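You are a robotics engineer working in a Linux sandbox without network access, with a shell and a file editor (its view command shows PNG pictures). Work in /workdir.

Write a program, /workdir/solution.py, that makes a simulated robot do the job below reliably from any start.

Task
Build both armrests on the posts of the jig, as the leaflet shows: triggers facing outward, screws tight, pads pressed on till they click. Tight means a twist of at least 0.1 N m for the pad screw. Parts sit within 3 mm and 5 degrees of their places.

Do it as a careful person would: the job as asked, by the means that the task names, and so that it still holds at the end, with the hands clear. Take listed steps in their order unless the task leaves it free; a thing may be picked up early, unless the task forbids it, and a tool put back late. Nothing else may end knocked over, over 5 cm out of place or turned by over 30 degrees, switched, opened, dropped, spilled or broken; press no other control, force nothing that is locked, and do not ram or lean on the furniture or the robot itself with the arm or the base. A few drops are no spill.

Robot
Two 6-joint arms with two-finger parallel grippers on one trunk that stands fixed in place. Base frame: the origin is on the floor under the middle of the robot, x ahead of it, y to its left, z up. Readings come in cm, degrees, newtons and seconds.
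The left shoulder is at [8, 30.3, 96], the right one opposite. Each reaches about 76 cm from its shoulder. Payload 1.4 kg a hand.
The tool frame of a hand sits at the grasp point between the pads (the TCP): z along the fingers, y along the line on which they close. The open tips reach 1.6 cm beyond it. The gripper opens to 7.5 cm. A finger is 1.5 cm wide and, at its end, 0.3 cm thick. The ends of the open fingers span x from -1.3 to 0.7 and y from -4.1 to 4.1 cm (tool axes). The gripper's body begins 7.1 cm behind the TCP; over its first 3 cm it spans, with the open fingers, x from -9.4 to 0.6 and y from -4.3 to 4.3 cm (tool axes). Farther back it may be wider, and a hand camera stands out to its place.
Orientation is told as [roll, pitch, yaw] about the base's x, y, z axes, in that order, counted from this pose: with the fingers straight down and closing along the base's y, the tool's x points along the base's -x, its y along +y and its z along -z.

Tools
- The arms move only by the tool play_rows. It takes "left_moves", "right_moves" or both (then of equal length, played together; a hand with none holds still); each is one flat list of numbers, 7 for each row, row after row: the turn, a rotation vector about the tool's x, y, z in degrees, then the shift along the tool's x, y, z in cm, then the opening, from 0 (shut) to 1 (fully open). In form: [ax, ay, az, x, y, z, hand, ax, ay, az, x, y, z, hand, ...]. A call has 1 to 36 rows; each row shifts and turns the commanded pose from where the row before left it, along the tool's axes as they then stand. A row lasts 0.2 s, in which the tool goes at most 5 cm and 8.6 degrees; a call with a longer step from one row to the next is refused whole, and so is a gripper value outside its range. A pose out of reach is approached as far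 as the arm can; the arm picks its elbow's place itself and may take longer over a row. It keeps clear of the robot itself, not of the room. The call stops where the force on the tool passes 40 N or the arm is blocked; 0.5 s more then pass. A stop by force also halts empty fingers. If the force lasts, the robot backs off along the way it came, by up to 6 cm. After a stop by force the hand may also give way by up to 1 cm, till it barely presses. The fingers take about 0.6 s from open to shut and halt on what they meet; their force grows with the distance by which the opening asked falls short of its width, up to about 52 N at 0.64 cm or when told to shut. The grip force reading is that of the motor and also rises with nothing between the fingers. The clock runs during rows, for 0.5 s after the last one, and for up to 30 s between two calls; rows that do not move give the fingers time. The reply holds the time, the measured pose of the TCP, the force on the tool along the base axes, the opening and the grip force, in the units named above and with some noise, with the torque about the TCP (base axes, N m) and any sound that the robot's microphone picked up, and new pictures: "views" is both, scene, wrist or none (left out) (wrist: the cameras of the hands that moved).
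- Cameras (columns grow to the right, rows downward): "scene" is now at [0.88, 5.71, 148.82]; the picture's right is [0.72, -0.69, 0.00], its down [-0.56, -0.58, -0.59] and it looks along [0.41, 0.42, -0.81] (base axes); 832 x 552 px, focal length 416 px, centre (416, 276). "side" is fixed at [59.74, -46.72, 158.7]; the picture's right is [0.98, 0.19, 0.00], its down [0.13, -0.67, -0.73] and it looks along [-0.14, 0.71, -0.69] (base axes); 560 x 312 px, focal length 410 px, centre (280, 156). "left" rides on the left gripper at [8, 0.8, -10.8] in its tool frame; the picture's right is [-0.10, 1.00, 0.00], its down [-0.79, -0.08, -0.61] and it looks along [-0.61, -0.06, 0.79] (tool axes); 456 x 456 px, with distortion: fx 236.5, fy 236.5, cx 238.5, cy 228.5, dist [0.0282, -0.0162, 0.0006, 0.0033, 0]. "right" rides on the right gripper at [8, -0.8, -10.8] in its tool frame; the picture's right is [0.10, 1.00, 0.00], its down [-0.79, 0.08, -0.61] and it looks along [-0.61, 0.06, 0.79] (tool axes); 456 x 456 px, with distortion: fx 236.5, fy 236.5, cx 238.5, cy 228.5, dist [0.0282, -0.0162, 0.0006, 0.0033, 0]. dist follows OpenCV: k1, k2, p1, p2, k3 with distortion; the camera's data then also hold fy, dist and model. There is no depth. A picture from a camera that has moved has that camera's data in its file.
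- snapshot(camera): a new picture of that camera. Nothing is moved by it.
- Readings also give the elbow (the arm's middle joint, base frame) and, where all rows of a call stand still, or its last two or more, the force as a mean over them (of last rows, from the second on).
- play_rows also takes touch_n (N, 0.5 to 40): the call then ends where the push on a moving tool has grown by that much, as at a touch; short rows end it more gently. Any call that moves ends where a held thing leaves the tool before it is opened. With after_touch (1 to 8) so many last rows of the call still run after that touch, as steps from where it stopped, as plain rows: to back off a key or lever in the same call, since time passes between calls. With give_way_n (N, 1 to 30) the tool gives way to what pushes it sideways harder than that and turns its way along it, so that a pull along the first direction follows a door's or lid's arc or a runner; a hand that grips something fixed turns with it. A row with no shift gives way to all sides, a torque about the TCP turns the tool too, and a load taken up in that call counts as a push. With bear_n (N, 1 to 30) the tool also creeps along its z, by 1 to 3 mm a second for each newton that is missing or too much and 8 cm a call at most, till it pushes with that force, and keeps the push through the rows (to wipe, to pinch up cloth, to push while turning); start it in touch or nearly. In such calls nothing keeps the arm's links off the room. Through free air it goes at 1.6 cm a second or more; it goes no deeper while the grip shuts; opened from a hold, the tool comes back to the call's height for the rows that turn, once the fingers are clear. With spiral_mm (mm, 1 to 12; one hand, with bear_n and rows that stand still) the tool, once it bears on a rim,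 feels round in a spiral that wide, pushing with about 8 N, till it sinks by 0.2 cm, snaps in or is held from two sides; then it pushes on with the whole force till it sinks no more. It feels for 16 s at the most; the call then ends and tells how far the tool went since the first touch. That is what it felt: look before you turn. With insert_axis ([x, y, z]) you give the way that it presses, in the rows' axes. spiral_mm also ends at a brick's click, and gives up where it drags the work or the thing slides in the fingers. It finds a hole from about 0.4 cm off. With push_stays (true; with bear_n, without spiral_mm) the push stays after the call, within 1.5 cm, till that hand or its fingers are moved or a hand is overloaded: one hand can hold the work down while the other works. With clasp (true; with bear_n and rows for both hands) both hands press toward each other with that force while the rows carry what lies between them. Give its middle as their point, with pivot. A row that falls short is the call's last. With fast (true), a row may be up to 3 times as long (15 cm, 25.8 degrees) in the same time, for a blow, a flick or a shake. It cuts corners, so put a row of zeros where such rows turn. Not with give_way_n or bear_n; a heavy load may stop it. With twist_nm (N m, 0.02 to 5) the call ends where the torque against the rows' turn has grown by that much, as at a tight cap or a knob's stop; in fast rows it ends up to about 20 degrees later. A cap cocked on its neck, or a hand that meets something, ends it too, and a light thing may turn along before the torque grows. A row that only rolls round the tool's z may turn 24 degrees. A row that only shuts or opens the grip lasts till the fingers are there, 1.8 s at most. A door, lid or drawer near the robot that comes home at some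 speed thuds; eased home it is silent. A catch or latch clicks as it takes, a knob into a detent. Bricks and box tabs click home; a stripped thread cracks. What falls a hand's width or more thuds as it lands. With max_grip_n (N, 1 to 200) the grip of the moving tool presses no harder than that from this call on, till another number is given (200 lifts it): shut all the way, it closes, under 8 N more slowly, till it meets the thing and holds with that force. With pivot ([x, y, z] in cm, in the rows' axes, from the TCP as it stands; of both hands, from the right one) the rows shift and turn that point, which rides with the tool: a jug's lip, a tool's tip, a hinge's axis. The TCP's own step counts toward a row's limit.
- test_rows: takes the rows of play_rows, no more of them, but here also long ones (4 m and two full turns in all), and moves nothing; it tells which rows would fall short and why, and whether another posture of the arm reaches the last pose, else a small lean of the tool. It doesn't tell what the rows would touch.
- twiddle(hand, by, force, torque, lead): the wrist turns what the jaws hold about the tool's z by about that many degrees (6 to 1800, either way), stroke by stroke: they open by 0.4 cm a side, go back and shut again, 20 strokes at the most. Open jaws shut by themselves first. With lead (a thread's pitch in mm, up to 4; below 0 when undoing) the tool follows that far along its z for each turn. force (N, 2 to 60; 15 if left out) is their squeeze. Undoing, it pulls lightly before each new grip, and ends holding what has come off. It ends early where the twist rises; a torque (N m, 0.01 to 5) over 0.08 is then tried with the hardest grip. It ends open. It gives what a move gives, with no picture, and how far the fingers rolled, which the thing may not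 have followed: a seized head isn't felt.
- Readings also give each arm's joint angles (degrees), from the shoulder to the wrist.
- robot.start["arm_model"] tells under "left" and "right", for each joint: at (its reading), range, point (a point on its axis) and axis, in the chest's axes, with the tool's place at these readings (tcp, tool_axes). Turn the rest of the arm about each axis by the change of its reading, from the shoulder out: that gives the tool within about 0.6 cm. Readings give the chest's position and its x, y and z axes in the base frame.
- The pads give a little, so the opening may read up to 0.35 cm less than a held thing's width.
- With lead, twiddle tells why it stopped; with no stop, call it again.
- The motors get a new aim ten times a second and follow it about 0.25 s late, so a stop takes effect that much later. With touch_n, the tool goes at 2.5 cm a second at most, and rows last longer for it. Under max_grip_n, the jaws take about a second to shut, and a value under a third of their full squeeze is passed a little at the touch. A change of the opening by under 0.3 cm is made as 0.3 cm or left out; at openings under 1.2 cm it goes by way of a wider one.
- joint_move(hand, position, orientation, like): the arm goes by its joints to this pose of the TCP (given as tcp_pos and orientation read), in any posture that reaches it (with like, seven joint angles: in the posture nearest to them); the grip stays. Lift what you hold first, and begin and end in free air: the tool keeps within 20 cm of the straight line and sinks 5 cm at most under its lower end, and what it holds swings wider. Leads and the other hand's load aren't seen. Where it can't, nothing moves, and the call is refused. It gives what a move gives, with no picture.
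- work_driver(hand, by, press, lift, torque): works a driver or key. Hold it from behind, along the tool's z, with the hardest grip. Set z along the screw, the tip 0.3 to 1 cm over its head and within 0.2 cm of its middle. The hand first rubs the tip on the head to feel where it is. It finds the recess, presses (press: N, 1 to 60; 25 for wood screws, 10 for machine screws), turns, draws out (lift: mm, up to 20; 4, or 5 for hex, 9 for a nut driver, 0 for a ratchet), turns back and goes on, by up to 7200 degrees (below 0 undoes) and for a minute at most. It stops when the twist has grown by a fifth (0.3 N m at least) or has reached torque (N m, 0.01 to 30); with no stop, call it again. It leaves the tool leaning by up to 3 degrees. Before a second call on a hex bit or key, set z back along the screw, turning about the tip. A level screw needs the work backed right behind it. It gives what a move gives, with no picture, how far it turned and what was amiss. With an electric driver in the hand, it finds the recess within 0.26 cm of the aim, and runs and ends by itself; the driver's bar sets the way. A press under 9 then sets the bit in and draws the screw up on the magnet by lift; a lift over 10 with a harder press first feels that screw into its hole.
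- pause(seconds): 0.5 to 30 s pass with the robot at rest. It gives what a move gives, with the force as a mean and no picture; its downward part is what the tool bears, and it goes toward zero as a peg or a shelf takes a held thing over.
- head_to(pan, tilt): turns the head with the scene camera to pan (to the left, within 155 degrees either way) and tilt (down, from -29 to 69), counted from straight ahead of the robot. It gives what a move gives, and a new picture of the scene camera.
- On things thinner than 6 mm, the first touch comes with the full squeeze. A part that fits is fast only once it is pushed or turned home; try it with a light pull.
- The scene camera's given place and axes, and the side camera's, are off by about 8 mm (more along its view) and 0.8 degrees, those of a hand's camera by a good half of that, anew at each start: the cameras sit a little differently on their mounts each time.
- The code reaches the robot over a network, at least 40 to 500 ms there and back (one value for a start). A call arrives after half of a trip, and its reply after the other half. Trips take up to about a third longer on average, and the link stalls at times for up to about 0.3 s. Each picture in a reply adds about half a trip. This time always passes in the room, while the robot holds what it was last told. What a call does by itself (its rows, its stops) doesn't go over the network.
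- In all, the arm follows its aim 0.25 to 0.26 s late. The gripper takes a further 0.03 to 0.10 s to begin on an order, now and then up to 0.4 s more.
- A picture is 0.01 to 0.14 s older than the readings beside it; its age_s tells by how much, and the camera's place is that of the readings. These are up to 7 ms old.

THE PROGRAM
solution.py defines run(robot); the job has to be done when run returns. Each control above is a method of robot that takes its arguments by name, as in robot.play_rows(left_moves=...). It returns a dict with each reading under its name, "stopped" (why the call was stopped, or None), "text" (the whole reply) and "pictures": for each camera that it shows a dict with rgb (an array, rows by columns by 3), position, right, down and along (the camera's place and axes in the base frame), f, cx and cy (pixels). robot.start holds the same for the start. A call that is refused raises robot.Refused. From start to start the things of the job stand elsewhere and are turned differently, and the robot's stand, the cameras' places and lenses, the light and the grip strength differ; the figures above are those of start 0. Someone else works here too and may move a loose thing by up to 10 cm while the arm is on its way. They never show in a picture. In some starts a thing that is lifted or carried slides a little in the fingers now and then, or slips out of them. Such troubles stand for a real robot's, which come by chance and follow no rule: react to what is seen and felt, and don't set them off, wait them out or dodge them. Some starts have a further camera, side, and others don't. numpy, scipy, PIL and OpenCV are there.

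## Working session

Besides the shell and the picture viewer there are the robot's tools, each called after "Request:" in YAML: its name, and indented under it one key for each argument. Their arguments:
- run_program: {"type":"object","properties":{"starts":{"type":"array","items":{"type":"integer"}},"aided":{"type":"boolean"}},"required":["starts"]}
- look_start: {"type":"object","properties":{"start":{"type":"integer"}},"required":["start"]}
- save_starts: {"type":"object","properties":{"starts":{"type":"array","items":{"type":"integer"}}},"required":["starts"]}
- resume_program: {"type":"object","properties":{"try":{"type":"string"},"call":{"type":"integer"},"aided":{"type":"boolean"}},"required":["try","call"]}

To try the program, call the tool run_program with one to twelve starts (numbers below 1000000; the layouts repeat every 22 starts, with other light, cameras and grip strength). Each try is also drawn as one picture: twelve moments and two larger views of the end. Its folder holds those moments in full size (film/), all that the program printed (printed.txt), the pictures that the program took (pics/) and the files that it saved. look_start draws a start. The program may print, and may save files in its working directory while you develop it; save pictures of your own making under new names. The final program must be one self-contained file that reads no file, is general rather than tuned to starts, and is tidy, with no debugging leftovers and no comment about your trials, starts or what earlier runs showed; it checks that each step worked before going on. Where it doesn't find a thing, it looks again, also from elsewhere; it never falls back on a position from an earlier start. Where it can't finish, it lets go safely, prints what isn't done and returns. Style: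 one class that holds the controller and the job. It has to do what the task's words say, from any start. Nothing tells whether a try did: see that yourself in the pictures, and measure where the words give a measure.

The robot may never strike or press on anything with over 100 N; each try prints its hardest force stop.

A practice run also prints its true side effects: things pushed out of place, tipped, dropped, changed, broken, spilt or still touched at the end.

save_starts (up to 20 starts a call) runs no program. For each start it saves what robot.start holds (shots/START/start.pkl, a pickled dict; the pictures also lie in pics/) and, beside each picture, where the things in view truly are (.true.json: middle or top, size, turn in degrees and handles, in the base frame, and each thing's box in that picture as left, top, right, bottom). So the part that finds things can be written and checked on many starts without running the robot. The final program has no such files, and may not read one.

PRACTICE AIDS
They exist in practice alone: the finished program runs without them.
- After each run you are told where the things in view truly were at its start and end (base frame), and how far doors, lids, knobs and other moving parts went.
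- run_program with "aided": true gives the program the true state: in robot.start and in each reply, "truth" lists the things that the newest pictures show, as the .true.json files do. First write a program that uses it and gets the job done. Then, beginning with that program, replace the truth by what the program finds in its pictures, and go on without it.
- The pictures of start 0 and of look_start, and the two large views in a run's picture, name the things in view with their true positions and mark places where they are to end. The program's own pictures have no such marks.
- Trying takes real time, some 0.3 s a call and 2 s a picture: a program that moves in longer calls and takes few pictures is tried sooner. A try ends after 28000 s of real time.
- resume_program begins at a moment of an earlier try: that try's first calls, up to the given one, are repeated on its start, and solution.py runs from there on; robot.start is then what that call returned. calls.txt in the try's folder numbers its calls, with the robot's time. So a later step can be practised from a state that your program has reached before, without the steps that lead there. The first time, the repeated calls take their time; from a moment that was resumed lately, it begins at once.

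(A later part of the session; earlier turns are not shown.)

View /workdir/v/a.png

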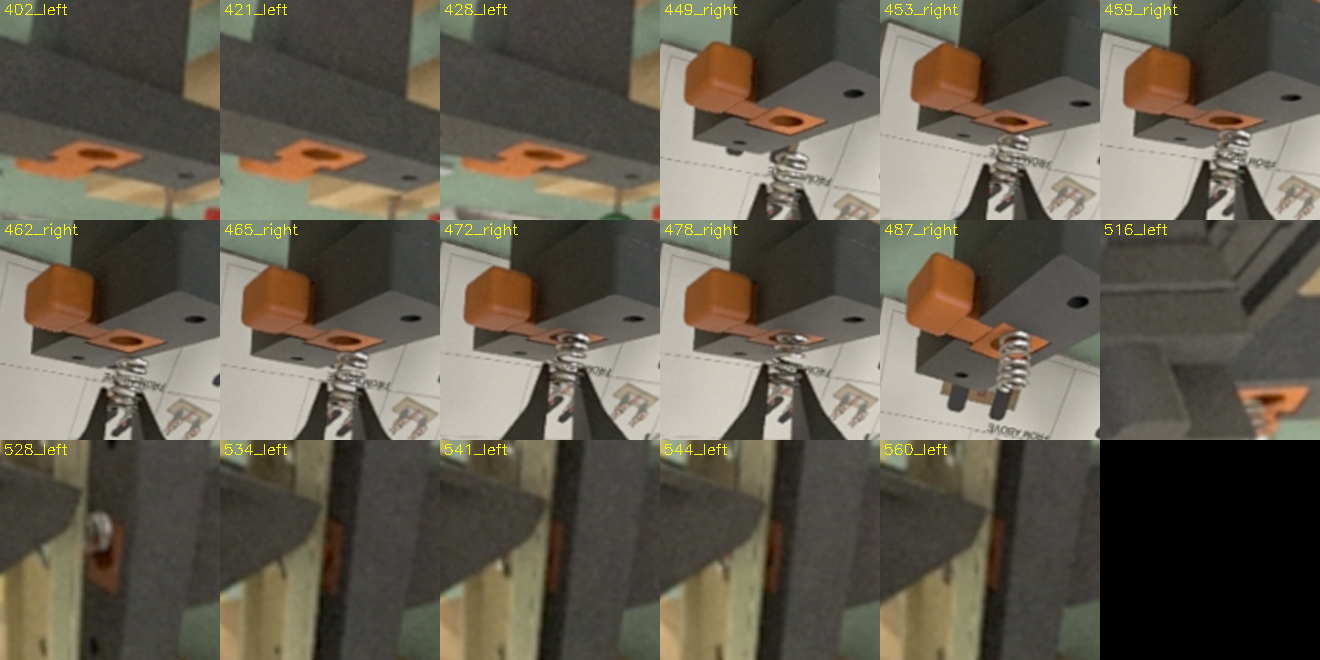

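View /workdir/v/b.png

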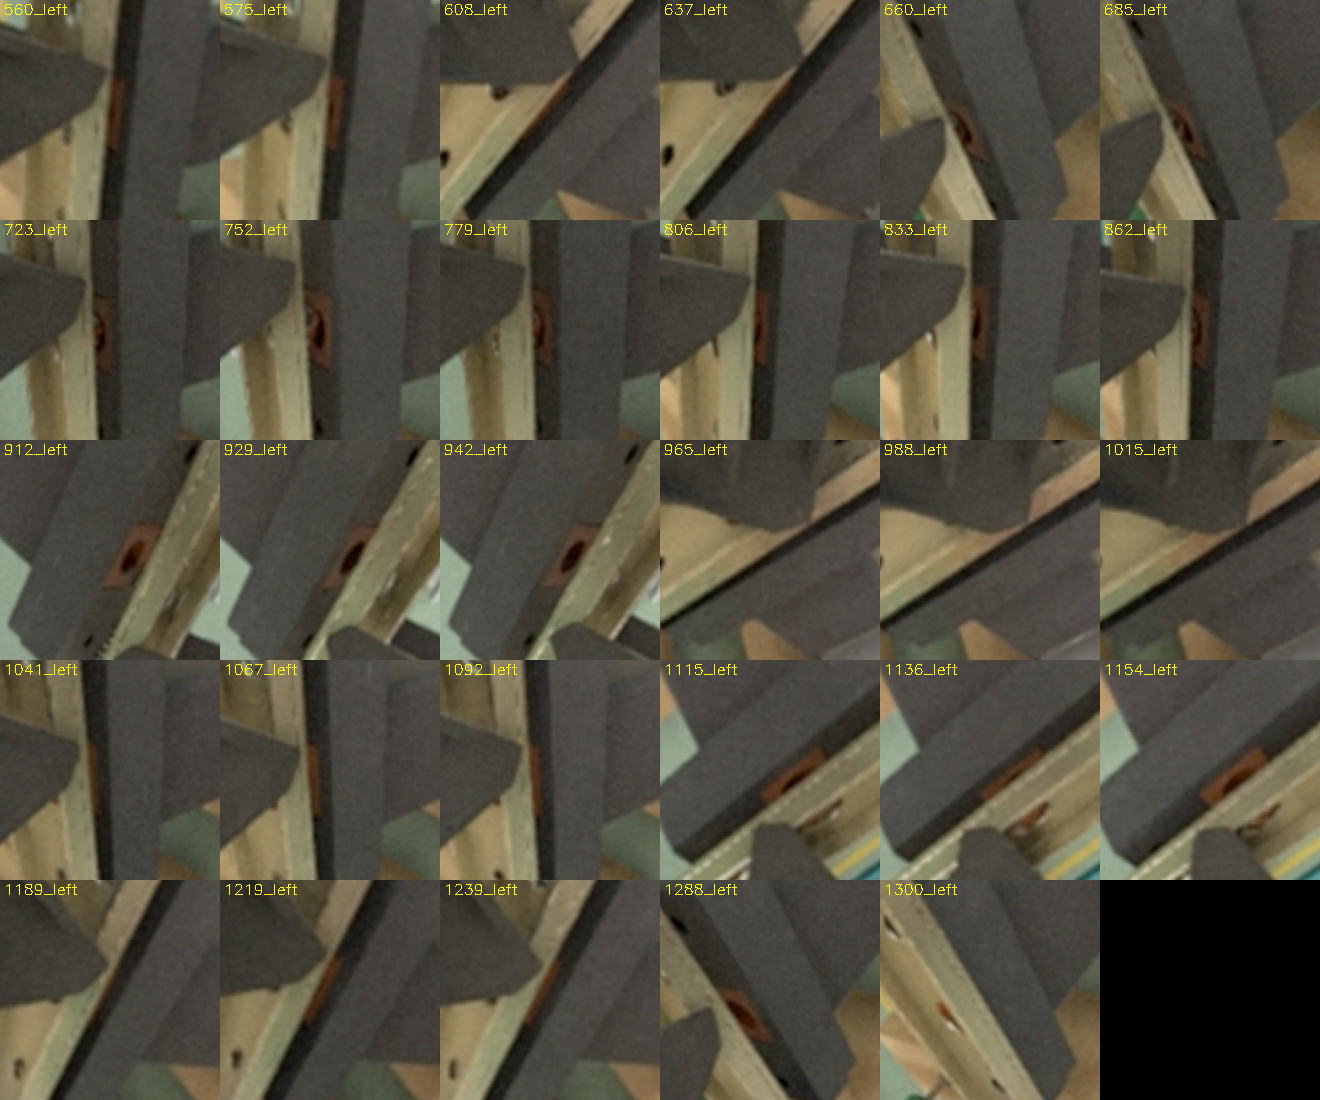

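View /workdir/v/c.png

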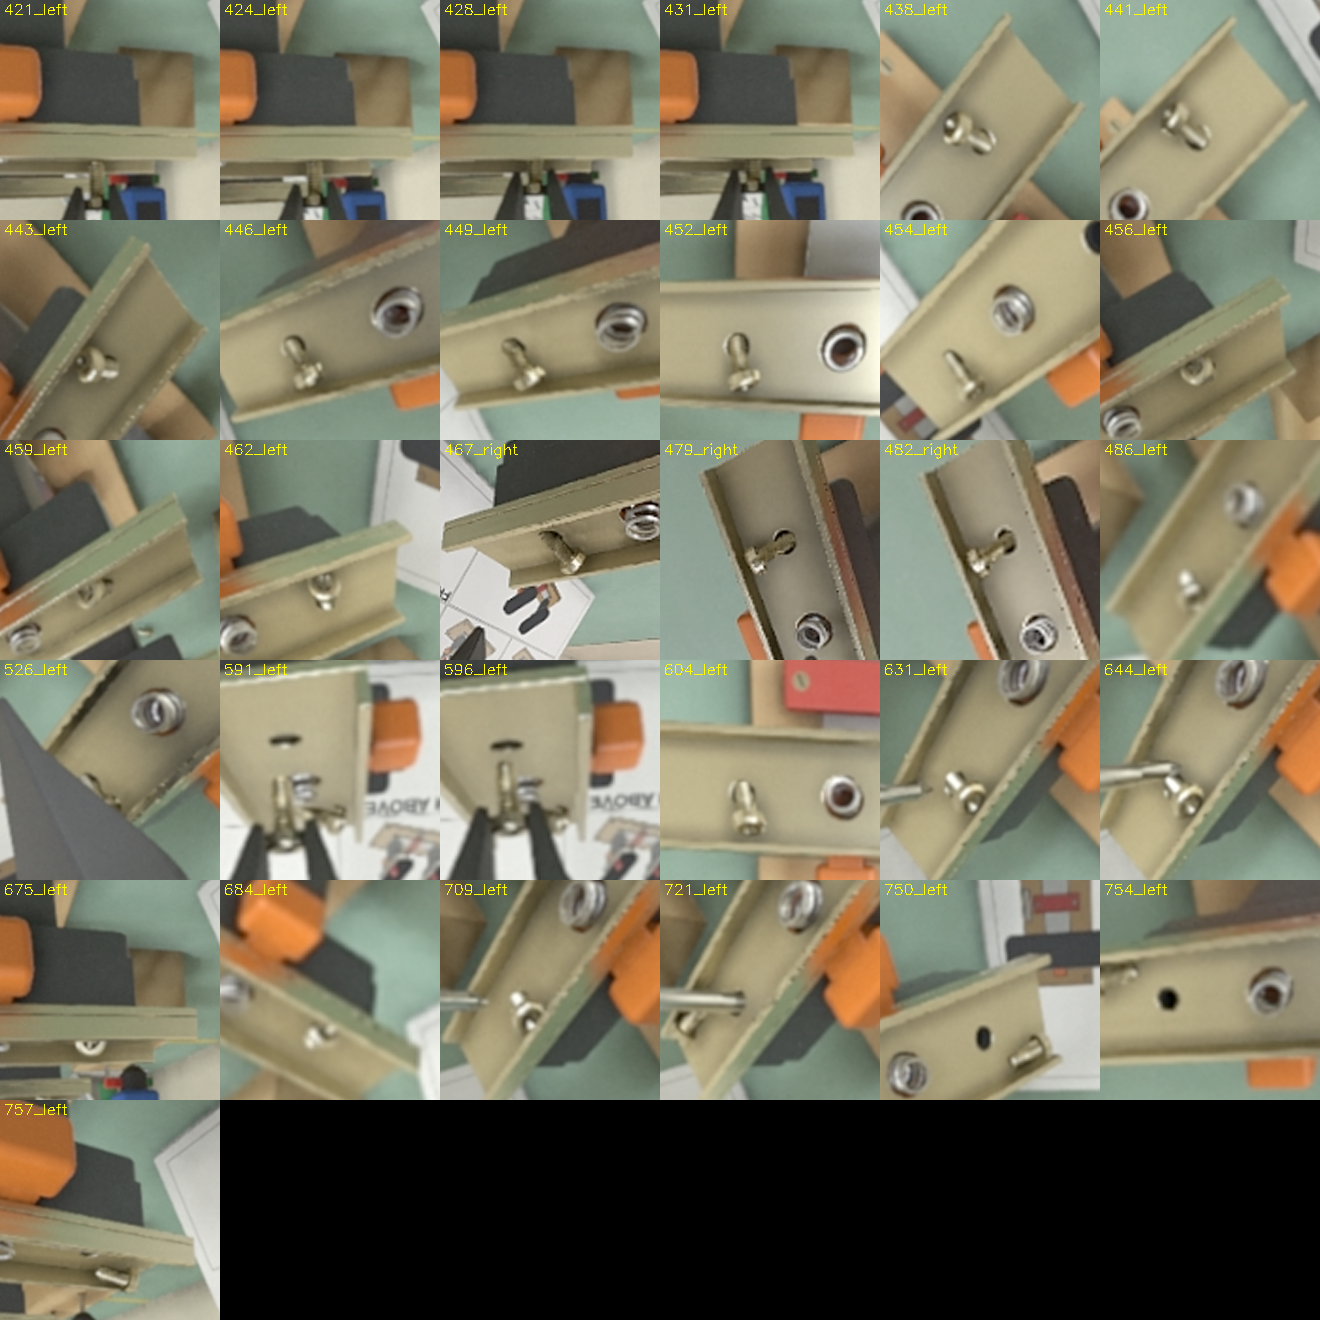

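```bash
cd /workdir && python3 - <<'E'
import glob,json,os,numpy as np
from cs import *
def sheet(F,pt,cm,out,cols=6,size=220):
    ims=[crop(f,pt,cm,size) for f in F]
    while len(ims)%cols: ims.append(0*ims[0])
    cv2.imwrite(out,np.vstack([np.hstack(ims[k:k+cols]) for k in range(0,len(ims),cols)]));print(len(F))
def pics(run,a,b): return sorted([f for f in glob.glob('runs/%s/pics/*.png'%run) if a<=num(f)<=b and ('left' in f or 'right' in f)],key=lambda f:('right' in f,num(f)))
sheet(pics('100_start222',418,438),[59.2,4,87],3,'v/a.png',5,260)
sheet(pics('100_start213',468,489),[55.6,-10,86.5],3,'v/b.png',5,260)
E
sed -n 385,415p runs/100_start222/calls.txt | tr '\n' ';'; ls runs/100_start222/pics | grep -E "^4[123]" | grep png | tr '\n' ' '; cat runs/100_start222/pics/431_left.json; sed -n 1,30p src/b1_shapes.py; sed -n 160,215p src/b4_detect.py
```

```text
9
6
385 1122.0 s play_rows;386 1124.6 s play_rows;387 1132.8 s play_rows;388 1138.5 s play_rows;389 1142.8 s play_rows;390 1144.6 s pause;391 1144.8 s snapshot;392 1149.3 s play_rows;393 1161.0 s play_rows;394 1166.0 s play_rows;395 1174.0 s play_rows;396 1175.7 s pause;397 1176.0 s snapshot;398 1187.4 s play_rows;399 1189.2 s pause;400 1189.4 s snapshot;401 1193.5 s play_rows;402 1197.4 s play_rows;403 1209.6 s play_rows;404 1217.0 s play_rows;405 1221.3 s play_rows;406 1235.4 s play_rows;407 1240.5 s play_rows;408 1242.3 s pause;409 1242.5 s snapshot;410 1247.7 s play_rows;411 1264.7 s play_rows;412 1272.8 s play_rows;413 1274.9 s play_rows;414 1276.7 s pause;415 1276.9 s snapshot;421_left.png 422_right.png 424_left.png 425_right.png 428_left.png 429_right.png 431_left.png 432_right.png 438_left.png 439_left.png {"position": [54.62, 17.42, 89.64], "right": [0.9539, 0.2974, 0.0409], "down": [-0.0336, -0.0296, 0.999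], "along": [0.2982, -0.9543, -0.0183], "f": 236.5, "cx": 238.5, "cy": 228.5, "fy": 236.5, "dist": [0.0282, -0.0162, 0.0006, 0.0033, 0], "model": "radial", "age_s": 0.117}
# ---------------------------------------------------------------- what the arms must keep clear of

# Boxes (x0, x1, y0, y1, z0, z1) in the frame of each kind of thing.
BOXES = {
    'jig': [(-6, 6, -12.5, 12.5, 0, 1.5), (-4, 4, -1.2, 1.2, 0, 2.7), (-2.2, 2.2, -7.9, 7.9, 0, 2),
            (-1.8, 1.8, 6.1, 7.9, 0, 9.5), (-1.8, 1.8, -7.9, -6.1, 0, 9.5), (-14, -11, -8, 8, 0, 1.55)],
    'column': [(-1.6, 1.6, -2.5, 2.5, 0, 6), (-1.9, 1.9, -4.8, 4.8, 6, 8.4)],
    'trigger': [(-2.45, 2.45, -1.2, 1.2, 0, 1.55)],
    'spring': [(-0.55, 0.55, -0.55, 0.55, 0, 1.9)],
    'plate': [(-2, 2, -7, 7, 0, 0.2), (-2, -1.75, -7, 7, 0, 1.1), (1.75, 2, -7, 7, 0, 1.1)],
    'screw': [(-0.5, 0.5, -0.5, 0.5, 0, 0.4), (-0.27, 0.27, -0.27, 0.27, -1.4, 0)],
    'pad': [(-2.8, 2.8, -10, 10, 0, 2.8)],
    'driver': [(-2.1, 2.1, -2.1, 2.1, 11.4, 22), (-3, 1.4, -1.4, 1.4, 8.6, 11.4), (-0.3, 0.3, -0.3, 0.3, 0, 8.6)],
    'holder': [(-3.3, 3.7, -13.7, 5.2, 0, 7.1), (-1.7, 1.7, -10.2, -6.8, 7.1, 19.8)],
    'block': [(-1, 1, -1, 1, -1, 1)],
}


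# In the frame of the jig: where parts may lie; the wall, the next bench, and the strip and the slats of the next job.
WORKING_AREA = np.array([[-48, -50], [22, 56]])
SURROUNDINGS = [(27, 40, -100, 100, 0, 60), (-60, 40, 58, 100, 0, 24), (-14, 11, -47.4, -44.6, 0, 0.9), (-14.5, 14.5, -100, -49, 0, 2.9)]
STEPS = ['column', 'trigger', 'spring', 'plate', 'screw', 'pad']
FINGERTIPS, FINGER_ENDS = [0.1, 0, 1.1], [0.1, 0, 1.5]
PAD_HEIGHT, LEAFLET_WIDTH = 2.72, 42
SEARCH = [(0, 0)] * 4 + [(r * np.cos(a), r * np.sin(a)) for r, a in zip(0.04 * np.sqrt(np.arange(3, 13)), 2.4 * np.arange(10))]
NEARBY = [(0.3 * k ** 0.5 * np.cos(2.4 * k), 0.3 * k ** 0.5 * np.sin(2.4 * k)) for k in range(36)]
# How far a part may have swung (degrees) and slid down (cm) in the fingers, the likeliest first.
SLIPS = sorted(itertools.product(range(-36, 37, 12), (0, 0.7, 1.4, 2.1)), key=lambda slip: abs(slip[0]) + 8 * slip[1])[:22]
# Long parts turn when they are pushed: half their width and length, the radius of their corners, and heights at which to push.
    spots, grey, plain = plate_floor(view, plate, others)
    plain &= (abs(spots) > 0.97) & (abs(spots - 3.6j) > 0.66) & (abs(spots + 3.6j) > 0.66)
    odd = plain * np.minimum(abs(grey - median_filter(grey, (55, 1), mode='mirror')), 0.5)
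    odd = cv2.GaussianBlur(odd, (0, 0), 3.5, borderType=cv2.BORDER_CONSTANT)
    return odd.max(), spots.flat[odd.argmax()].imag


def stray_screw(view, plate, hole):
    """How strongly a screw shows that has toppled out of a hole of a mounted plate, its pose, and whether the hole is empty."""
    spots, grey, plain = plate_floor(view, plate, [])
    eye = apply(inv(plate.pose), world(view.camera)[:3, 3])
    # Where the rays pass the heights of a lying screw's head, of a standing one's, and of the flanges.
    lying, standing, rim = (spots + (complex(*eye[:2]) - spots) * height / eye[2] for height in (0.65, 0.88, 1.1))
    beside = abs(spots - 1j * hole)
    empty = np.percentile(grey[beside < 0.3], 70) < np.median(grey[abs(beside - 0.95) < 0.25]) - 0.85
    plain &= (abs(spots.real) < 1.55) & (abs(rim.real) < 1.55) & (abs(spots.imag) < 6.6) & (abs(spots) > 1.15)
    for place in (3.6j, -3.6j):
        plain &= (abs(spots - place) > 0.9) & (abs(standing - place) > 1)
    detail = grey - cv2.GaussianBlur(grey, (0, 0), 1.5)
    detail = plain * np.minimum(abs(detail - np.median(detail, axis=0)), 0.2)
    head = np.float32(np.hypot(*np.ogrid[-5:6, -5:6]) < 5)
    strength = cv2.filter2D(detail, -1, head) / (cv2.filter2D(np.float32(plain), -1, head) + 15) * (empty | (abs(lying - 1j * hole) < 1.6))
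    place = lying.flat[strength.argmax()]
    middle, back = (np.average(lying, weights=detail * (abs(lying - place) < 1.8) + 1e-9), 0.4) if empty else (1j * hole, 1.1)
    pose = plate.pose @ flat(middle.real, middle.imag, np.angle(place - middle, deg=True), 0.32) @ shift(x=back) @ SCREW_LYING
    return strength.max(), pose, empty


def patches(view, mask, least, height):
    """For each patch of at least so many pixels in a mask, where its rays meet a level plane."""
    _, labels, stats, _ = cv2.connectedComponentsWithStats(mask.astype(np.uint8))
    return [on_plane(view, np.argwhere(labels == k)[:, ::-1], height) for k in np.nonzero(stats[1:, 4] >= least)[0] + 1]


def zone(pose, *boxes):
    """Room that the arms keep out of."""
    item = body('block', pose)
    item.boxes = boxes
    return item
```

View /workdir/v/a.png

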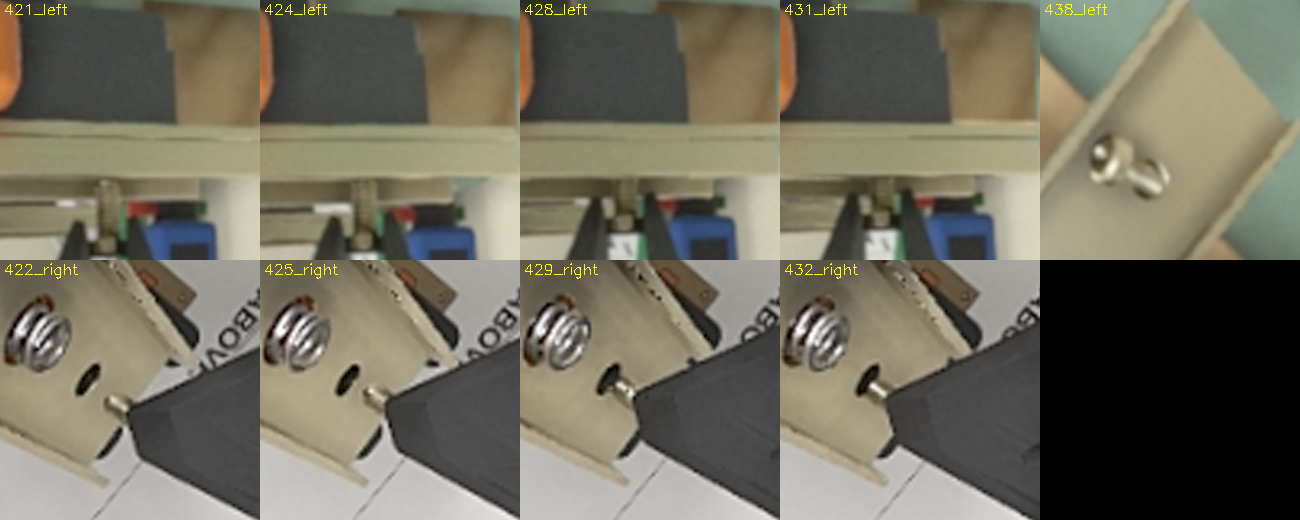

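View /workdir/v/b.png

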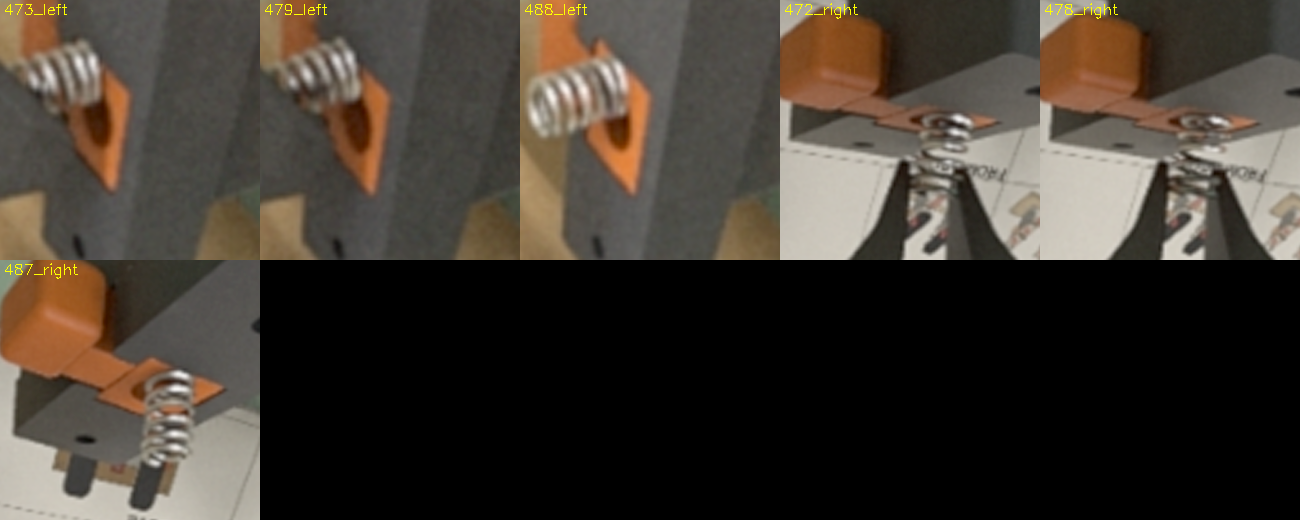

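```bash
cd /workdir && nproc && cat replay.py && cat > t124.py <<'E'
from hk import *
import re,collections
rows=[]
for f in sorted(glob.glob('runs/09[0-2]*_start*/notes.txt')):
    run=f.split('/')[1];cur=None
    st=sorted(glob.glob('runs/%s/state_0*.pkl'%run))
    if not st: continue
    D=load(st[-1])
    for l in open(f):
        w=l.split()
        if len(w)<2: continue
        if w[1]=='MOVE':
            m=re.search(r'\((-?1), (-?3.6)\)',l);cur=None
            if w[2]=='screw' and m:
                arm=D.arms['left' if ' left ' in l else 'right'];q=np.array(re.findall(r'\[([^\]]*)\]',l)[-1].split(),float)
                t=inv(D.jig.pose)@forward(arm,q)
                cur=dict(run=run,seat=m.groups(),arm=arm.name,along=abs(t[0,1]),tilt=np.degrees(np.arccos(-t[2,2])),rubs=0,n=int(w[0]),h=[]);rows.append(cur)
        elif cur:
            if w[1]=='rubbed': cur['rubs']+=1
            if w[1] in('rubbed','probed','unrelaxed'): cur['h'].append(float(re.findall(r'\[([^\]]*)\]',l)[-1 if w[1]=='rubbed' else 0].split()[2]))
            if w[1] in('down','TROUBLE'): cur['end']=w[1];cur=None
for a,b in((0,.3),(.3,.5),(.5,.7),(.7,.85),(.85,1.01)):
    R=[r for r in rows if a<=r['along']<b and r['h']]
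    fin=np.array([r['h'][-1] for r in R])
    print(a,b,len(R),'tilt',np.round(np.mean([r['tilt'] for r in R])),'rubs',sorted([r['rubs'] for r in R])[::-1][:14],'final',fin.mean().round(2),fin.std().round(2),np.sort(fin)[::-1][:6], collections.Counter((r['seat'][0]=='1')==(r['seat'][1]=='3.6') for r in R))
E
python3 t124.py
```

```text
2
from off2 import *
from multiprocessing import Pool
import re,copy
NAME={'screw':'pad screw','spring':'trigger spring'}
def seqs(run,kind):
    N=open(run+'/notes.txt').read().split('\n');out=[];cur=None;ck=None
    for l in N:
        m=re.match(r'\d+ CHECKPOINT (\d+)',l)
        if m: ck=m[1]
        m=re.match(r'(\d+) MOVE (\w+) \[.*?\] (\w+) \S+ (None|\((-?1), (.*?)\))',l)
        if m:
            cur=None
            if m[2]==kind and m[4]!='None': cur=dict(run=run,ck=ck,arm=m[3],side=int(m[5]),hole=float(m[6]) if kind=='screw' else 0,M=[],i=int(m[1]));out.append(cur)
        if cur is None: continue
        if 'INSERTED' in l or 'TROUBLE' in l: cur=None;continue
        if ' gripped' in l: cur['g']=int(l.split()[0])
        if ' measured' in l: cur['M'].append(int(l.split()[0]))
    return [c for c in out if c['M']]
def one(a):
    run,kind,variants=a;L=None;out=[]
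    for c in seqs(run,kind):
        L=L or pickle.load(open(run+'/log.pkl','rb'));res={}
        for v,conf in variants.items():
            D=load('%s/state_%s.pkl'%(run,c['ck']));D.note=lambda *a,**k:None;arm=D.arms[c['arm']]
            t=body(kind,np.eye(4));t.loose=True;D.things=[x for x in D.things if not x.loose]+[t];arm.held=t;arm.first_grip=arm.grip=L[c['g']+1][3][arm.name]['grip']
            host=[p for p in D.posts if p.side==c['side']][0].parts['column'];E=[];keep={k:getattr(devb,k) for k in conf if k.isupper()}
            vars(devb).update({k:conf[k] for k in keep})
            for i in c['M'][:14]:
                restore(D,L,i,[i-1,i])
                if len(D.reply['pictures'])<2: continue
                if conf.get('first'): arm.grip=arm.first_grip
                D.measure(arm,host)
                T=L[i][2].get('truth',[])+L[i-1][2].get('truth',[]);here=arm.held.pose[:3,3]
                S=[t for t in T if t['name']==NAME[kind] and t['centre'][2]>86.3 and norm(np.array(t['centre'][:2])-here[:2])<3];C=[t for t in T if t['name']=='arm column' and t['centre'][2]>81]
                if not S or not C: continue
                s=max(S,key=lambda t:t['centre'][2]);cc=min(C,key=lambda c:norm(np.array(c['centre'][:2])-s['centre'][:2]))
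                d=apply(rot(Z,-cc['yaw']),np.array(s['centre'])-cc['centre'])+[0,0,4.2]
                E.append(apply(inv(host.pose)@arm.held.pose,[0,0,-.48 if kind=='screw' else .95])-d)
            vars(devb).update(keep);res[v]=np.array(E)
        out.append((run[5:].replace('_start','_'),c['i'],res))
    return out
def go(kind,variants,pat='060'):
    A=sum(Pool(4).map(one,[(r,kind,variants) for r in sorted(glob.glob('runs/%s*'%pat))],1),[]);A=[a for a in A if all(len(e) for e in a[2].values())]
    for v in variants:
        m=np.array([np.sqrt((norm(a[2][v][:,:2])**2).mean()) for a in A]);z=np.array([a[2][v][:,2].mean() for a in A])
        print(kind,v,len(m),'mean %.3f med %.3f'%(m.mean(),np.median(m)),'z %.2f+-%.2f'%(z.mean(),z.std()),'worst',[(A[k][0],A[k][1],round(float(m[k]),2)) for k in np.argsort(-m)[:5]])
    return A
if __name__=='__main__':
    V={'last':{},'first':{'first':1},'first_tight':{'first':1,'AXIAL_GRIP_DOUBT':[.1,.05,.07,1.5,2,1.5]}}
    go('screw',V);go('spring',V)
0 0.3 91 tilt 50.0 rubs [29, 9, 5, 4, 2, 2, 2, 2, 1, 1, 1, 1, 1, 1] final 0.74 0.11 [1.17 0.88 0.87 0.87 0.87 0.86] Counter({False: 54, True: 37})
0.3 0.5 2 tilt 51.0 rubs [1, 0] final 0.72 0.09 [0.8  0.63] Counter({False: 1, True: 1})
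0.5 0.7 1 tilt 45.0 rubs [0] final 0.75 0.0 [0.75] Counter({True: 1})
0.7 0.85 3 tilt 45.0 rubs [2, 1, 0] final 0.67 0.07 [0.76 0.66 0.59] Counter({True: 3})
0.85 1.01 40 tilt 47.0 rubs [3, 3, 2, 2, 2, 1, 1, 1, 1, 1, 1, 1, 1, 1] final 0.74 0.09 [0.93 0.88 0.86 0.86 0.86 0.85] Counter({True: 27, False: 13})
```

```bash
cd /workdir && cat > t125.py <<'E'
from hk import *
import time
from multiprocessing import Pool
def job(run):
    st=sorted(glob.glob('runs/%s/state_0*.pkl'%run));out=[]
    for f in st:
        D=load(f)
        if all('plate' in p.parts for p in D.posts): break
    else: return ''
    screw=body('screw',np.eye(4));G=GRASPS['screw']
    D.things=[t for t in D.things if not t.loose]
    for post in D.posts:
        for hole in holes(post):
            seats=D.seats('screw',post,hole);T=np.array([s.host.pose@s.offset for s in seats])
            tools=T[:,None]@np.array([g.pose for g in G]);along=abs(tools[...,:3,1]@D.jig.pose[:3,0])
            c=np.min([D.put_costs(a,screw,T,G,2.9,True) for a in D.arms.values()],0)
            out.append('/'.join('%.1f'%np.where((along>=a)&(along<b),c,np.inf).min() for a,b in((0,.3),(.3,.55),(.55,.8),(.8,1.1))))
    return '%s jig %s %s'%(run,D.jig.pose[:2,3].round(),'  '.join(out))
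if __name__=='__main__':
    runs=[f.split('/')[1] for f in sorted(glob.glob('runs/09[12]*_start*/notes.txt'))]
    with Pool(8) as p:
        for r in p.map(job,runs): print(r)
E
time OMP_NUM_THREADS=1 python3 t125.py
```

```text
091_start115 jig [55. -4.] 1.2/1.1/1.1/1.2  1.1/1.0/0.9/0.7  1.0/1.2/1.3/1.3  0.9/1.0/1.1/0.9
091_start116 jig [58.  8.] 0.9/1.0/1.1/1.2  0.9/0.9/1.0/0.9  1.4/1.5/1.5/1.6  1.1/1.2/1.2/1.1

091_start118 jig [55. -3.] 1.3/1.3/1.4/1.5  1.0/1.2/1.1/1.0  1.2/1.3/1.3/1.5  0.9/1.0/1.1/0.9
091_start119 jig [60. -9.] 1.7/1.7/2.3/2.3  1.2/1.3/1.3/1.4  1.2/1.5/1.6/1.8  0.9/1.0/1.1/1.1
091_start120 jig [58. -3.] 1.4/1.4/1.6/1.6  1.1/1.2/1.2/1.1  1.2/1.3/1.4/1.5  0.9/1.1/1.1/1.0
091_start121 jig [55. -3.] 1.4/1.5/1.5/1.6  1.0/1.2/1.2/1.1  1.1/1.3/1.4/1.4  0.9/1.1/1.1/1.0
091_start122 jig [ 61. -13.] 1.4/1.6/1.8/2.4  1.1/1.3/1.3/1.3  1.1/1.3/1.5/1.8  0.9/1.0/1.1/1.1
091_start123 jig [55.  9.] 0.9/1.1/1.3/1.3  0.9/1.0/1.1/1.0  1.4/1.4/1.5/1.7  1.1/1.2/1.2/1.0
091_start124 jig [55.  2.] 1.1/1.1/1.3/1.4  1.0/1.0/1.0/1.1  1.2/1.3/1.4/1.4  0.9/1.1/1.1/0.9
091_start125 jig [57. -4.] 1.2/1.3/1.3/1.4  0.9/1.1/1.0/0.9  1.1/1.3/1.4/1.4  0.9/1.2/1.2/1.0
091_start126 jig [56.  5.] 1.0/1.2/1.3/1.4  0.9/1.0/1.1/0.9  1.3/1.5/1.4/1.5  1.1/1.1/1.1/1.0
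092_start127 jig [55. -4.] 1.2/1.3/1.3/1.4  0.9/1.1/1.0/0.9  1.2/1.3/1.5/1.6  0.9/1.1/1.1/1.0
092_start128 jig [49. 37.] 0.9/1.1/1.1/1.0  0.9/1.1/1.1/1.0  1.0/1.2/1.1/0.9  0.9/1.2/1.1/0.9
092_start129 jig [55. -3.] 1.2/1.3/1.4/1.4  0.9/1.1/1.1/1.0  1.0/1.1/1.2/1.2  1.0/1.1/1.1/1.0
092_start130 jig [53. -7.] 1.2/1.3/1.3/1.4  1.0/1.0/1.0/0.9  0.9/1.1/1.2/1.2  0.9/1.1/1.1/1.0
092_start131 jig [54. 17.] 0.8/1.1/1.2/1.2  0.9/1.1/1.2/1.0  1.0/1.2/1.3/1.2  0.9/1.0/1.1/0.9
092_start132 jig [48. 35.] 0.9/1.1/1.1/1.0  1.0/1.1/1.1/0.9  0.9/1.1/1.1/0.9  1.0/1.2/1.1/0.9
092_start133 jig [58. -2.] 1.3/1.4/1.5/1.6  1.0/1.2/1.1/1.1  1.1/1.3/1.4/1.4  0.9/1.1/1.1/0.9
092_start134 jig [55. -2.] 1.3/1.4/1.4/1.5  1.0/1.2/1.2/1.1  1.1/1.3/1.4/1.5  0.9/1.1/1.1/0.9
092_start135 jig [55. 28.] 1.0/1.1/1.4/1.8  0.9/1.0/1.1/1.0  1.0/1.2/1.4/1.5  0.8/1.1/1.1/1.0
092_start136 jig [63.  1.] 1.3/1.3/1.5/1.7  1.0/1.1/1.2/1.1  1.4/1.6/1.7/1.8  1.1/1.3/1.3/1.3
092_start137 jig [56. -3.] 1.2/1.3/1.3/1.4  1.0/1.0/1.0/0.9  1.1/1.2/1.3/1.3  0.9/1.0/1.1/0.9
092_start138 jig [54.  7.] 1.0/1.1/1.2/1.3  0.9/1.0/1.1/1.0  1.4/1.4/1.4/1.7  1.1/1.1/1.1/1.0
real	0m18.011s
user	0m28.158s
sys	0m2.048s
```

```bash
cd /workdir; md5sum solution.py final_v17.py; wc -l src/*.py; ls runs | tail -20
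```

```text
ff6c2a091c9edf73fd002775bfb6cd38  solution.py
ff6c2a091c9edf73fd002775bfb6cd38  final_v17.py
   219 src/a_geo.py
   248 src/b1_shapes.py
    89 src/b2_models.py
   274 src/b3_vision.py
   198 src/b4_detect.py
   413 src/c_motion.py
   376 src/d_look.py
   178 src/e_plan.py
   672 src/f_job.py
   172 src/g_main.py
  2839 total
096_start207
096_start208
096_start209
096_start210
096_start211
097_start129
098_start129
099_start129
100_start212
100_start213
100_start214
100_start215
100_start216
100_start217
100_start218
100_start219
100_start220
100_start221
100_start222
100_start223
```

```bash
cd /workdir; cat src/e_plan.py
```

```text
    # ------------------------------------------------------------ choosing grasps

    def grasp_costs(self, arm, thing, tools, openings, rise):
        """The cost of each tool pose at a thing, to be reached from rise above; infinite where it is impossible."""
        low, high = inverse(arm, tools), inverse(arm, shift(z=rise) @ tools)
        room = np.minimum(joint_room(low), joint_room(high))
        costs = np.full(room.shape, np.inf)
        gaps = partial(self.clearance, arm, ignore=[thing], table=False, load=False, partner=False, sweep=rise)
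        for opening in np.unique(openings):
            chosen = np.argwhere((room > 0) & (np.asarray(openings) == opening))
            for k in range(0, len(chosen), 150):
                at = tuple(chosen[k:k + 150].T)
                gap = gaps(low[at], opening)
                bare, tight = gap.copy(), abs(gap + 0.18) <= 0.3
                if tight.any():
                    bare[tight] = gaps(low[at][tight], opening, spare=0.6)
                tips = apply(tools[at], FINGER[:, :3])[..., 2].min(-1) - TABLE
                tilt = np.degrees(np.arccos(-tools[at][:, 2, 2]))
                stretch = np.interp(np.minimum(low[at], high[at])[:, 2], [24, 38, 62], [5, 1, 0])
                cost = (0.08 * np.maximum(12 - room[at], 0) + 1.5 * np.maximum(0.9 - gap, 0) + 8 * np.maximum(0.12 - gap, 0)
                        + stretch + 0.02 * np.maximum(tilt - 25, 0) + 0.003 * abs(low[at][:, 5]))
                costs[at] = np.where((bare > 0.12) & (tips > 0.03), cost, np.inf)
        return costs

    def plate_under(self, thing):
        """The mounted plate in which a thing lies loose, if it does."""
        plates = [other for other in self.things if other.kind == 'plate' and astray(thing)]
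        return min(plates, key=lambda plate: norm(top_of(plate) - top_of(thing)), default=None)

    def pick_costs(self, thing, grasps):
        """The cost of taking a thing from where it lies, for each arm (rows) and grasp (columns)."""
        tools = thing.pose @ np.array([grasp.approach for grasp in grasps])
        openings, fitting = np.array([grasp.opening for grasp in grasps]), abs(tools[:, 2, 1]) < 0.2
        plate = self.plate_under(thing)
        if plate:
            # Both fingers have to go inside the plate, or they would take its flange as well.
            inside = inv(plate.pose) @ tools
            fitting &= abs(apply(inside, FINGERTIPS)[:, 0]) + abs(inside[:, 0, 1]) * openings / 2 < 1.8
        own = np.where(fitting, [grasp.cost for grasp in grasps], np.inf)
        return np.array([own + self.grasp_costs(arm, thing, tools, openings, 3.5) for arm in self.arms.values()])

    def put_costs(self, arm, thing, poses, grasps, rise, release=False):
        """The cost of holding a thing at each pose (rows) with each grasp (columns)."""
        tools = shift(z=[release * grasp.release for grasp in grasps]) @ (np.array(poses)[:, None] @ [grasp.pose for grasp in grasps])
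        return self.grasp_costs(arm, thing, tools, [grasp.width + 0.9 for grasp in grasps], rise)

    def best_pose(self, arm, poses, rise):
        """The index of the pose to which the arm best brings what it holds."""
        costs = self.put_costs(arm, arm.held, poses, [grasp(inv(arm.grip), arm.width)], rise)[:, 0]
        if not np.isfinite(costs.min()):
            raise Trouble('the %s cannot be brought to a place' % arm.held.kind)
        return costs.argmin()

    def staging_poses(self, thing, rest=None):
        """Poses on free parts of the table where a thing can be put down to be gripped anew."""
        rest = RESTS[thing.kind][0][0] if rest is None else rest
        yaws = np.arange(0, 360, 15 if thing.kind == 'screw' else 30)
        spheres, boxes = box_beads(BOXES[thing.kind]), self.obstacles([thing])
        spots = []
        for x, y in itertools.product(np.arange(-32, -4, 4), np.arange(-28, 29, 4)):
            spot = apply(self.jig.pose, [x, y, 0])
            poses = flat(spot[0], spot[1], yaws) @ rest
            gaps = box_gap(place_beads(poses, spheres), *boxes)
            if spot[0] > 26 and (x < -16 or abs(y) > 20) and gaps.max() > 2.5:
                spots.append((min(gaps.mean(), 6), spot, poses[gaps > 2.5]))
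        chosen = []
        for _, spot, poses in sorted(spots, key=first, reverse=True):
            if all(norm(spot - taken) > 7 for taken, _ in chosen):
                chosen.append((spot, poses))
        if not chosen:
            raise Trouble('there is no room to put a %s down' % thing.kind)
        return np.concatenate([poses for _, poses in chosen])

    def choose_move(self, thing, seats, direct=True):
        """The first carry of the cheapest way to one of the seats, or for a fallen part onto its feet.

        Returns the arm, the grasp, and the seat or a pose on the table; None if no grasp serves."""
        grasps, arms, rest = GRASPS[thing.kind], list(self.arms.values()), None
        targets, rise = [seat.host.pose @ seat.offset for seat in seats], PARTS[thing.kind].entry + 1.5
        if has_fallen(thing):
            grasps = [grasp for grasp in TURNING_GRASPS[thing.kind] if abs(thing.pose[2] @ grasp.pose[:, 1]) < 0.2]
            targets, rise = [pose for rest in righted(thing) for pose in self.staging_poses(thing, rest)], 3.5
            rest, seats, direct = shift(*-top_of(thing)[:2], -TABLE) @ thing.pose, [], True
        pairs = list(itertools.product(arms, grasps))

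        def table(poses, *rise):
            return np.hstack([self.put_costs(arm, thing, poses, grasps, *rise) for arm in arms])

        picks, puts = self.pick_costs(thing, grasps).ravel(), 2 * table(targets, rise, True)
        whim = min(0.6 * self.setbacks, 2)
        picks += self.random.uniform(0, whim, len(picks)) + self.random.uniform(0, whim ** 2, len(arms)).repeat(len(grasps))
        options = picks + puts + (0 if direct else np.inf)
        if not options.min() < puts.min() + 3:
            stages = self.staging_poses(thing, rest)
            staged = table(stages, 3.5)
            again = staged + [grasp.cost for _, grasp in pairs]
            onward = (again + puts.min(0)).min(1)
            onward = np.minimum(onward, 3 + (again + (staged + onward[:, None]).min(0)).min(1))
            if picks.min() > 1.2 and not has_fallen(thing):
                rough = list(twisted_grasps(thing))
                costs = self.pick_costs(thing, rough)
                best = [np.unravel_index(k, costs.shape) for k in np.argsort(costs.ravel())[:12]]
                pairs += [(arms[a], rough[g]) for a, g in best]
                picks = np.r_[picks, [costs[at] + 0.5 for at in best]]
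                staged = np.hstack([staged] + [self.put_costs(arms[a], thing, stages, [rough[g]], 3.5) for a, g in best])
                options = np.pad(options, ((0, 0), (0, len(best))), constant_values=np.inf)
            options = np.vstack([options, picks + staged + onward[:, None] + 3])
            targets += list(stages)
        if not np.isfinite(options.min()):
            return None
        row, column = np.unravel_index(options.argmin(), options.shape)
        return Record(arm=pairs[column][0], grasp=pairs[column][1], target=targets[row],
                      seat=seats[row] if row < len(seats) else None, cost=options.min())

    def ease_of_pick(self, thing):
        """The cost of the best grasp that gets a part off the table."""
        return self.pick_costs(thing, TURNING_GRASPS[thing.kind] if has_fallen(thing) else list(twisted_grasps(thing))).min()

    def choose_stroke(self, thing, means, reach, margin):
        """How to rake a part that no grasp gets at into the open: the arm, the first pose, the way, and where the part should end.

        means finds the first pose of a stroke, and the room that it leaves."""
        pose, boxes, spheres, options = thing.pose, self.obstacles([thing]), box_beads(BOXES[thing.kind]), []
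        for spot, way, poses in strokes(thing, margin):
            if from_shoulder(np.array([spot, spot + way])).max() < reach and box_gap(np.r_[spot, 0][None], *boxes) > 0.3:
                gaps = box_gap(place_beads(poses, spheres), *boxes)
                if gaps.min() > min(gaps[0], 0.5) - 0.1 and norm((poses[-1] - poses[0])[:3, 3]) > 0.5:
                    remote = from_shoulder(apply(poses[-1], spheres[:, :3])).min()
                    options.append((self.random.uniform(0, 8) + max(remote, 58), remote, spot, way, poses[-1]))
        ranked, found = [], []
        for _, remote, spot, way, thing.pose in sorted(options, key=first)[:150]:
            cost = min(self.ease_of_pick(thing), 7 + 0.5 * max(remote - 60, 0))
            ranked.append((cost + 0.15 * norm(way) + self.random.uniform(0, 0.3 * thing.tries), spot, way, thing.pose))
        thing.pose = pose
        for cost, spot, way, outcome in sorted(ranked, key=first):
            if len(found) < 12:
                for arm in self.arms.values():
                    gap, start = means(arm, thing, spot, way)
                    if gap > 0.03:
                        found.append((cost - 5 * gap, arm, start, way, outcome))
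        if not found:
            raise Trouble('no hand gets at the %s' % thing.kind)
        return min(found, key=first)[1:]

    def poke(self, arm, thing, spot, way):
        """The pose in which the shut fingertips come down on a spot and go along a way with the most room; returns the room too."""
        outward = np.degrees(np.arctan2(spot[1] - 30 * arm.side, spot[0] - 6))
        lowest, highest = np.array([[outward - 70, 0, -130, -0.35], [outward + 70, 80, 130, 0.35]])
        guesses = self.random.uniform(lowest, highest, (6000, 4))
        for spread in (0.06, 0.04, 0.03, 0.02, 0.01, 0.01):
            heading, tilt, roll, aside = guesses.T
            tools = rot(Z, heading) @ rot(Y, -tilt) @ FINGERS_DOWN @ rot(Z, roll) @ shift(*np.negative(FINGER_ENDS))
            spots = spot + np.outer(aside, np.cross(unit(way), [0, 0, 1]))
            spots[:, 2] -= apply(tools, list(itertools.product((0.65, -0.45), (0.3, -0.3), [1.55])))[..., 2].min(-1)
            tools = shift(*spots.T) @ tools
            q = inverse(arm, shift(*np.array([[0, 0, 3], [0, 0, 0], way / 2, way, way + [0, 0, 3]]).T) @ tools[:, None])
            room = joint_room(q).min(1)
            chosen = np.nonzero(room > 0)[0][:300]
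            if not len(chosen):
                return 0, None
            gaps = partial(self.clearance, arm, opening=0, partner=False, spare=0.4)
            gap = np.min([gaps(q[chosen, k], ignore=[thing] * (k > 1)) for k in range(5)], 0)
            merits = np.minimum(gap, 0.4) + 0.01 * np.minimum(room[chosen], 10) - 0.002 * tilt[chosen] - 0.1 * abs(aside[chosen])
            best = guesses[chosen[np.argsort(-merits)[:10]]]
            guesses = np.vstack([best, *self.random.normal(best, spread * (highest - lowest), (15, *best.shape))]).clip(lowest, highest)
        return min(gap[merits.argmax()], 0.4), tools[chosen[merits.argmax()]]

    def hook(self, arm, thing, spot, way):
        """The pose in which the driver's bit comes down on a spot and goes along a way most easily; returns the room too."""
        outward, grasps = np.degrees(np.arctan2(spot[1] - 30 * arm.side, spot[0] - 6)), GRASPS['driver'][::2]
        poses = np.array([shift(*spot[:2], TABLE + 1.2) @ rot(Z, outward + turn) @ rot(Y, -lean) for turn in (-20, 0, 20) for lean in (5, 15, 25)])
        paths = shift(*np.outer(way, [0, 0.5, 1])) @ poses[:, None]
        costs = self.put_costs(arm, self.driver, paths.reshape(-1, 4, 4), grasps, 3.5).reshape(len(poses), -1, len(grasps)).max(1)
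        costs = (costs + self.put_costs(arm, self.driver, [self.driver.pose], grasps, 7.5)).min(1)
        gaps = box_gap(place_beads(paths, box_beads(BOXES['driver'])), *self.obstacles([thing, self.driver])).min(1)
        best = np.argmax(np.minimum(gaps, 0.4) - 0.1 * costs)
        return min(gaps[best], 0.4) - 0.1 * costs[best], poses[best]
```

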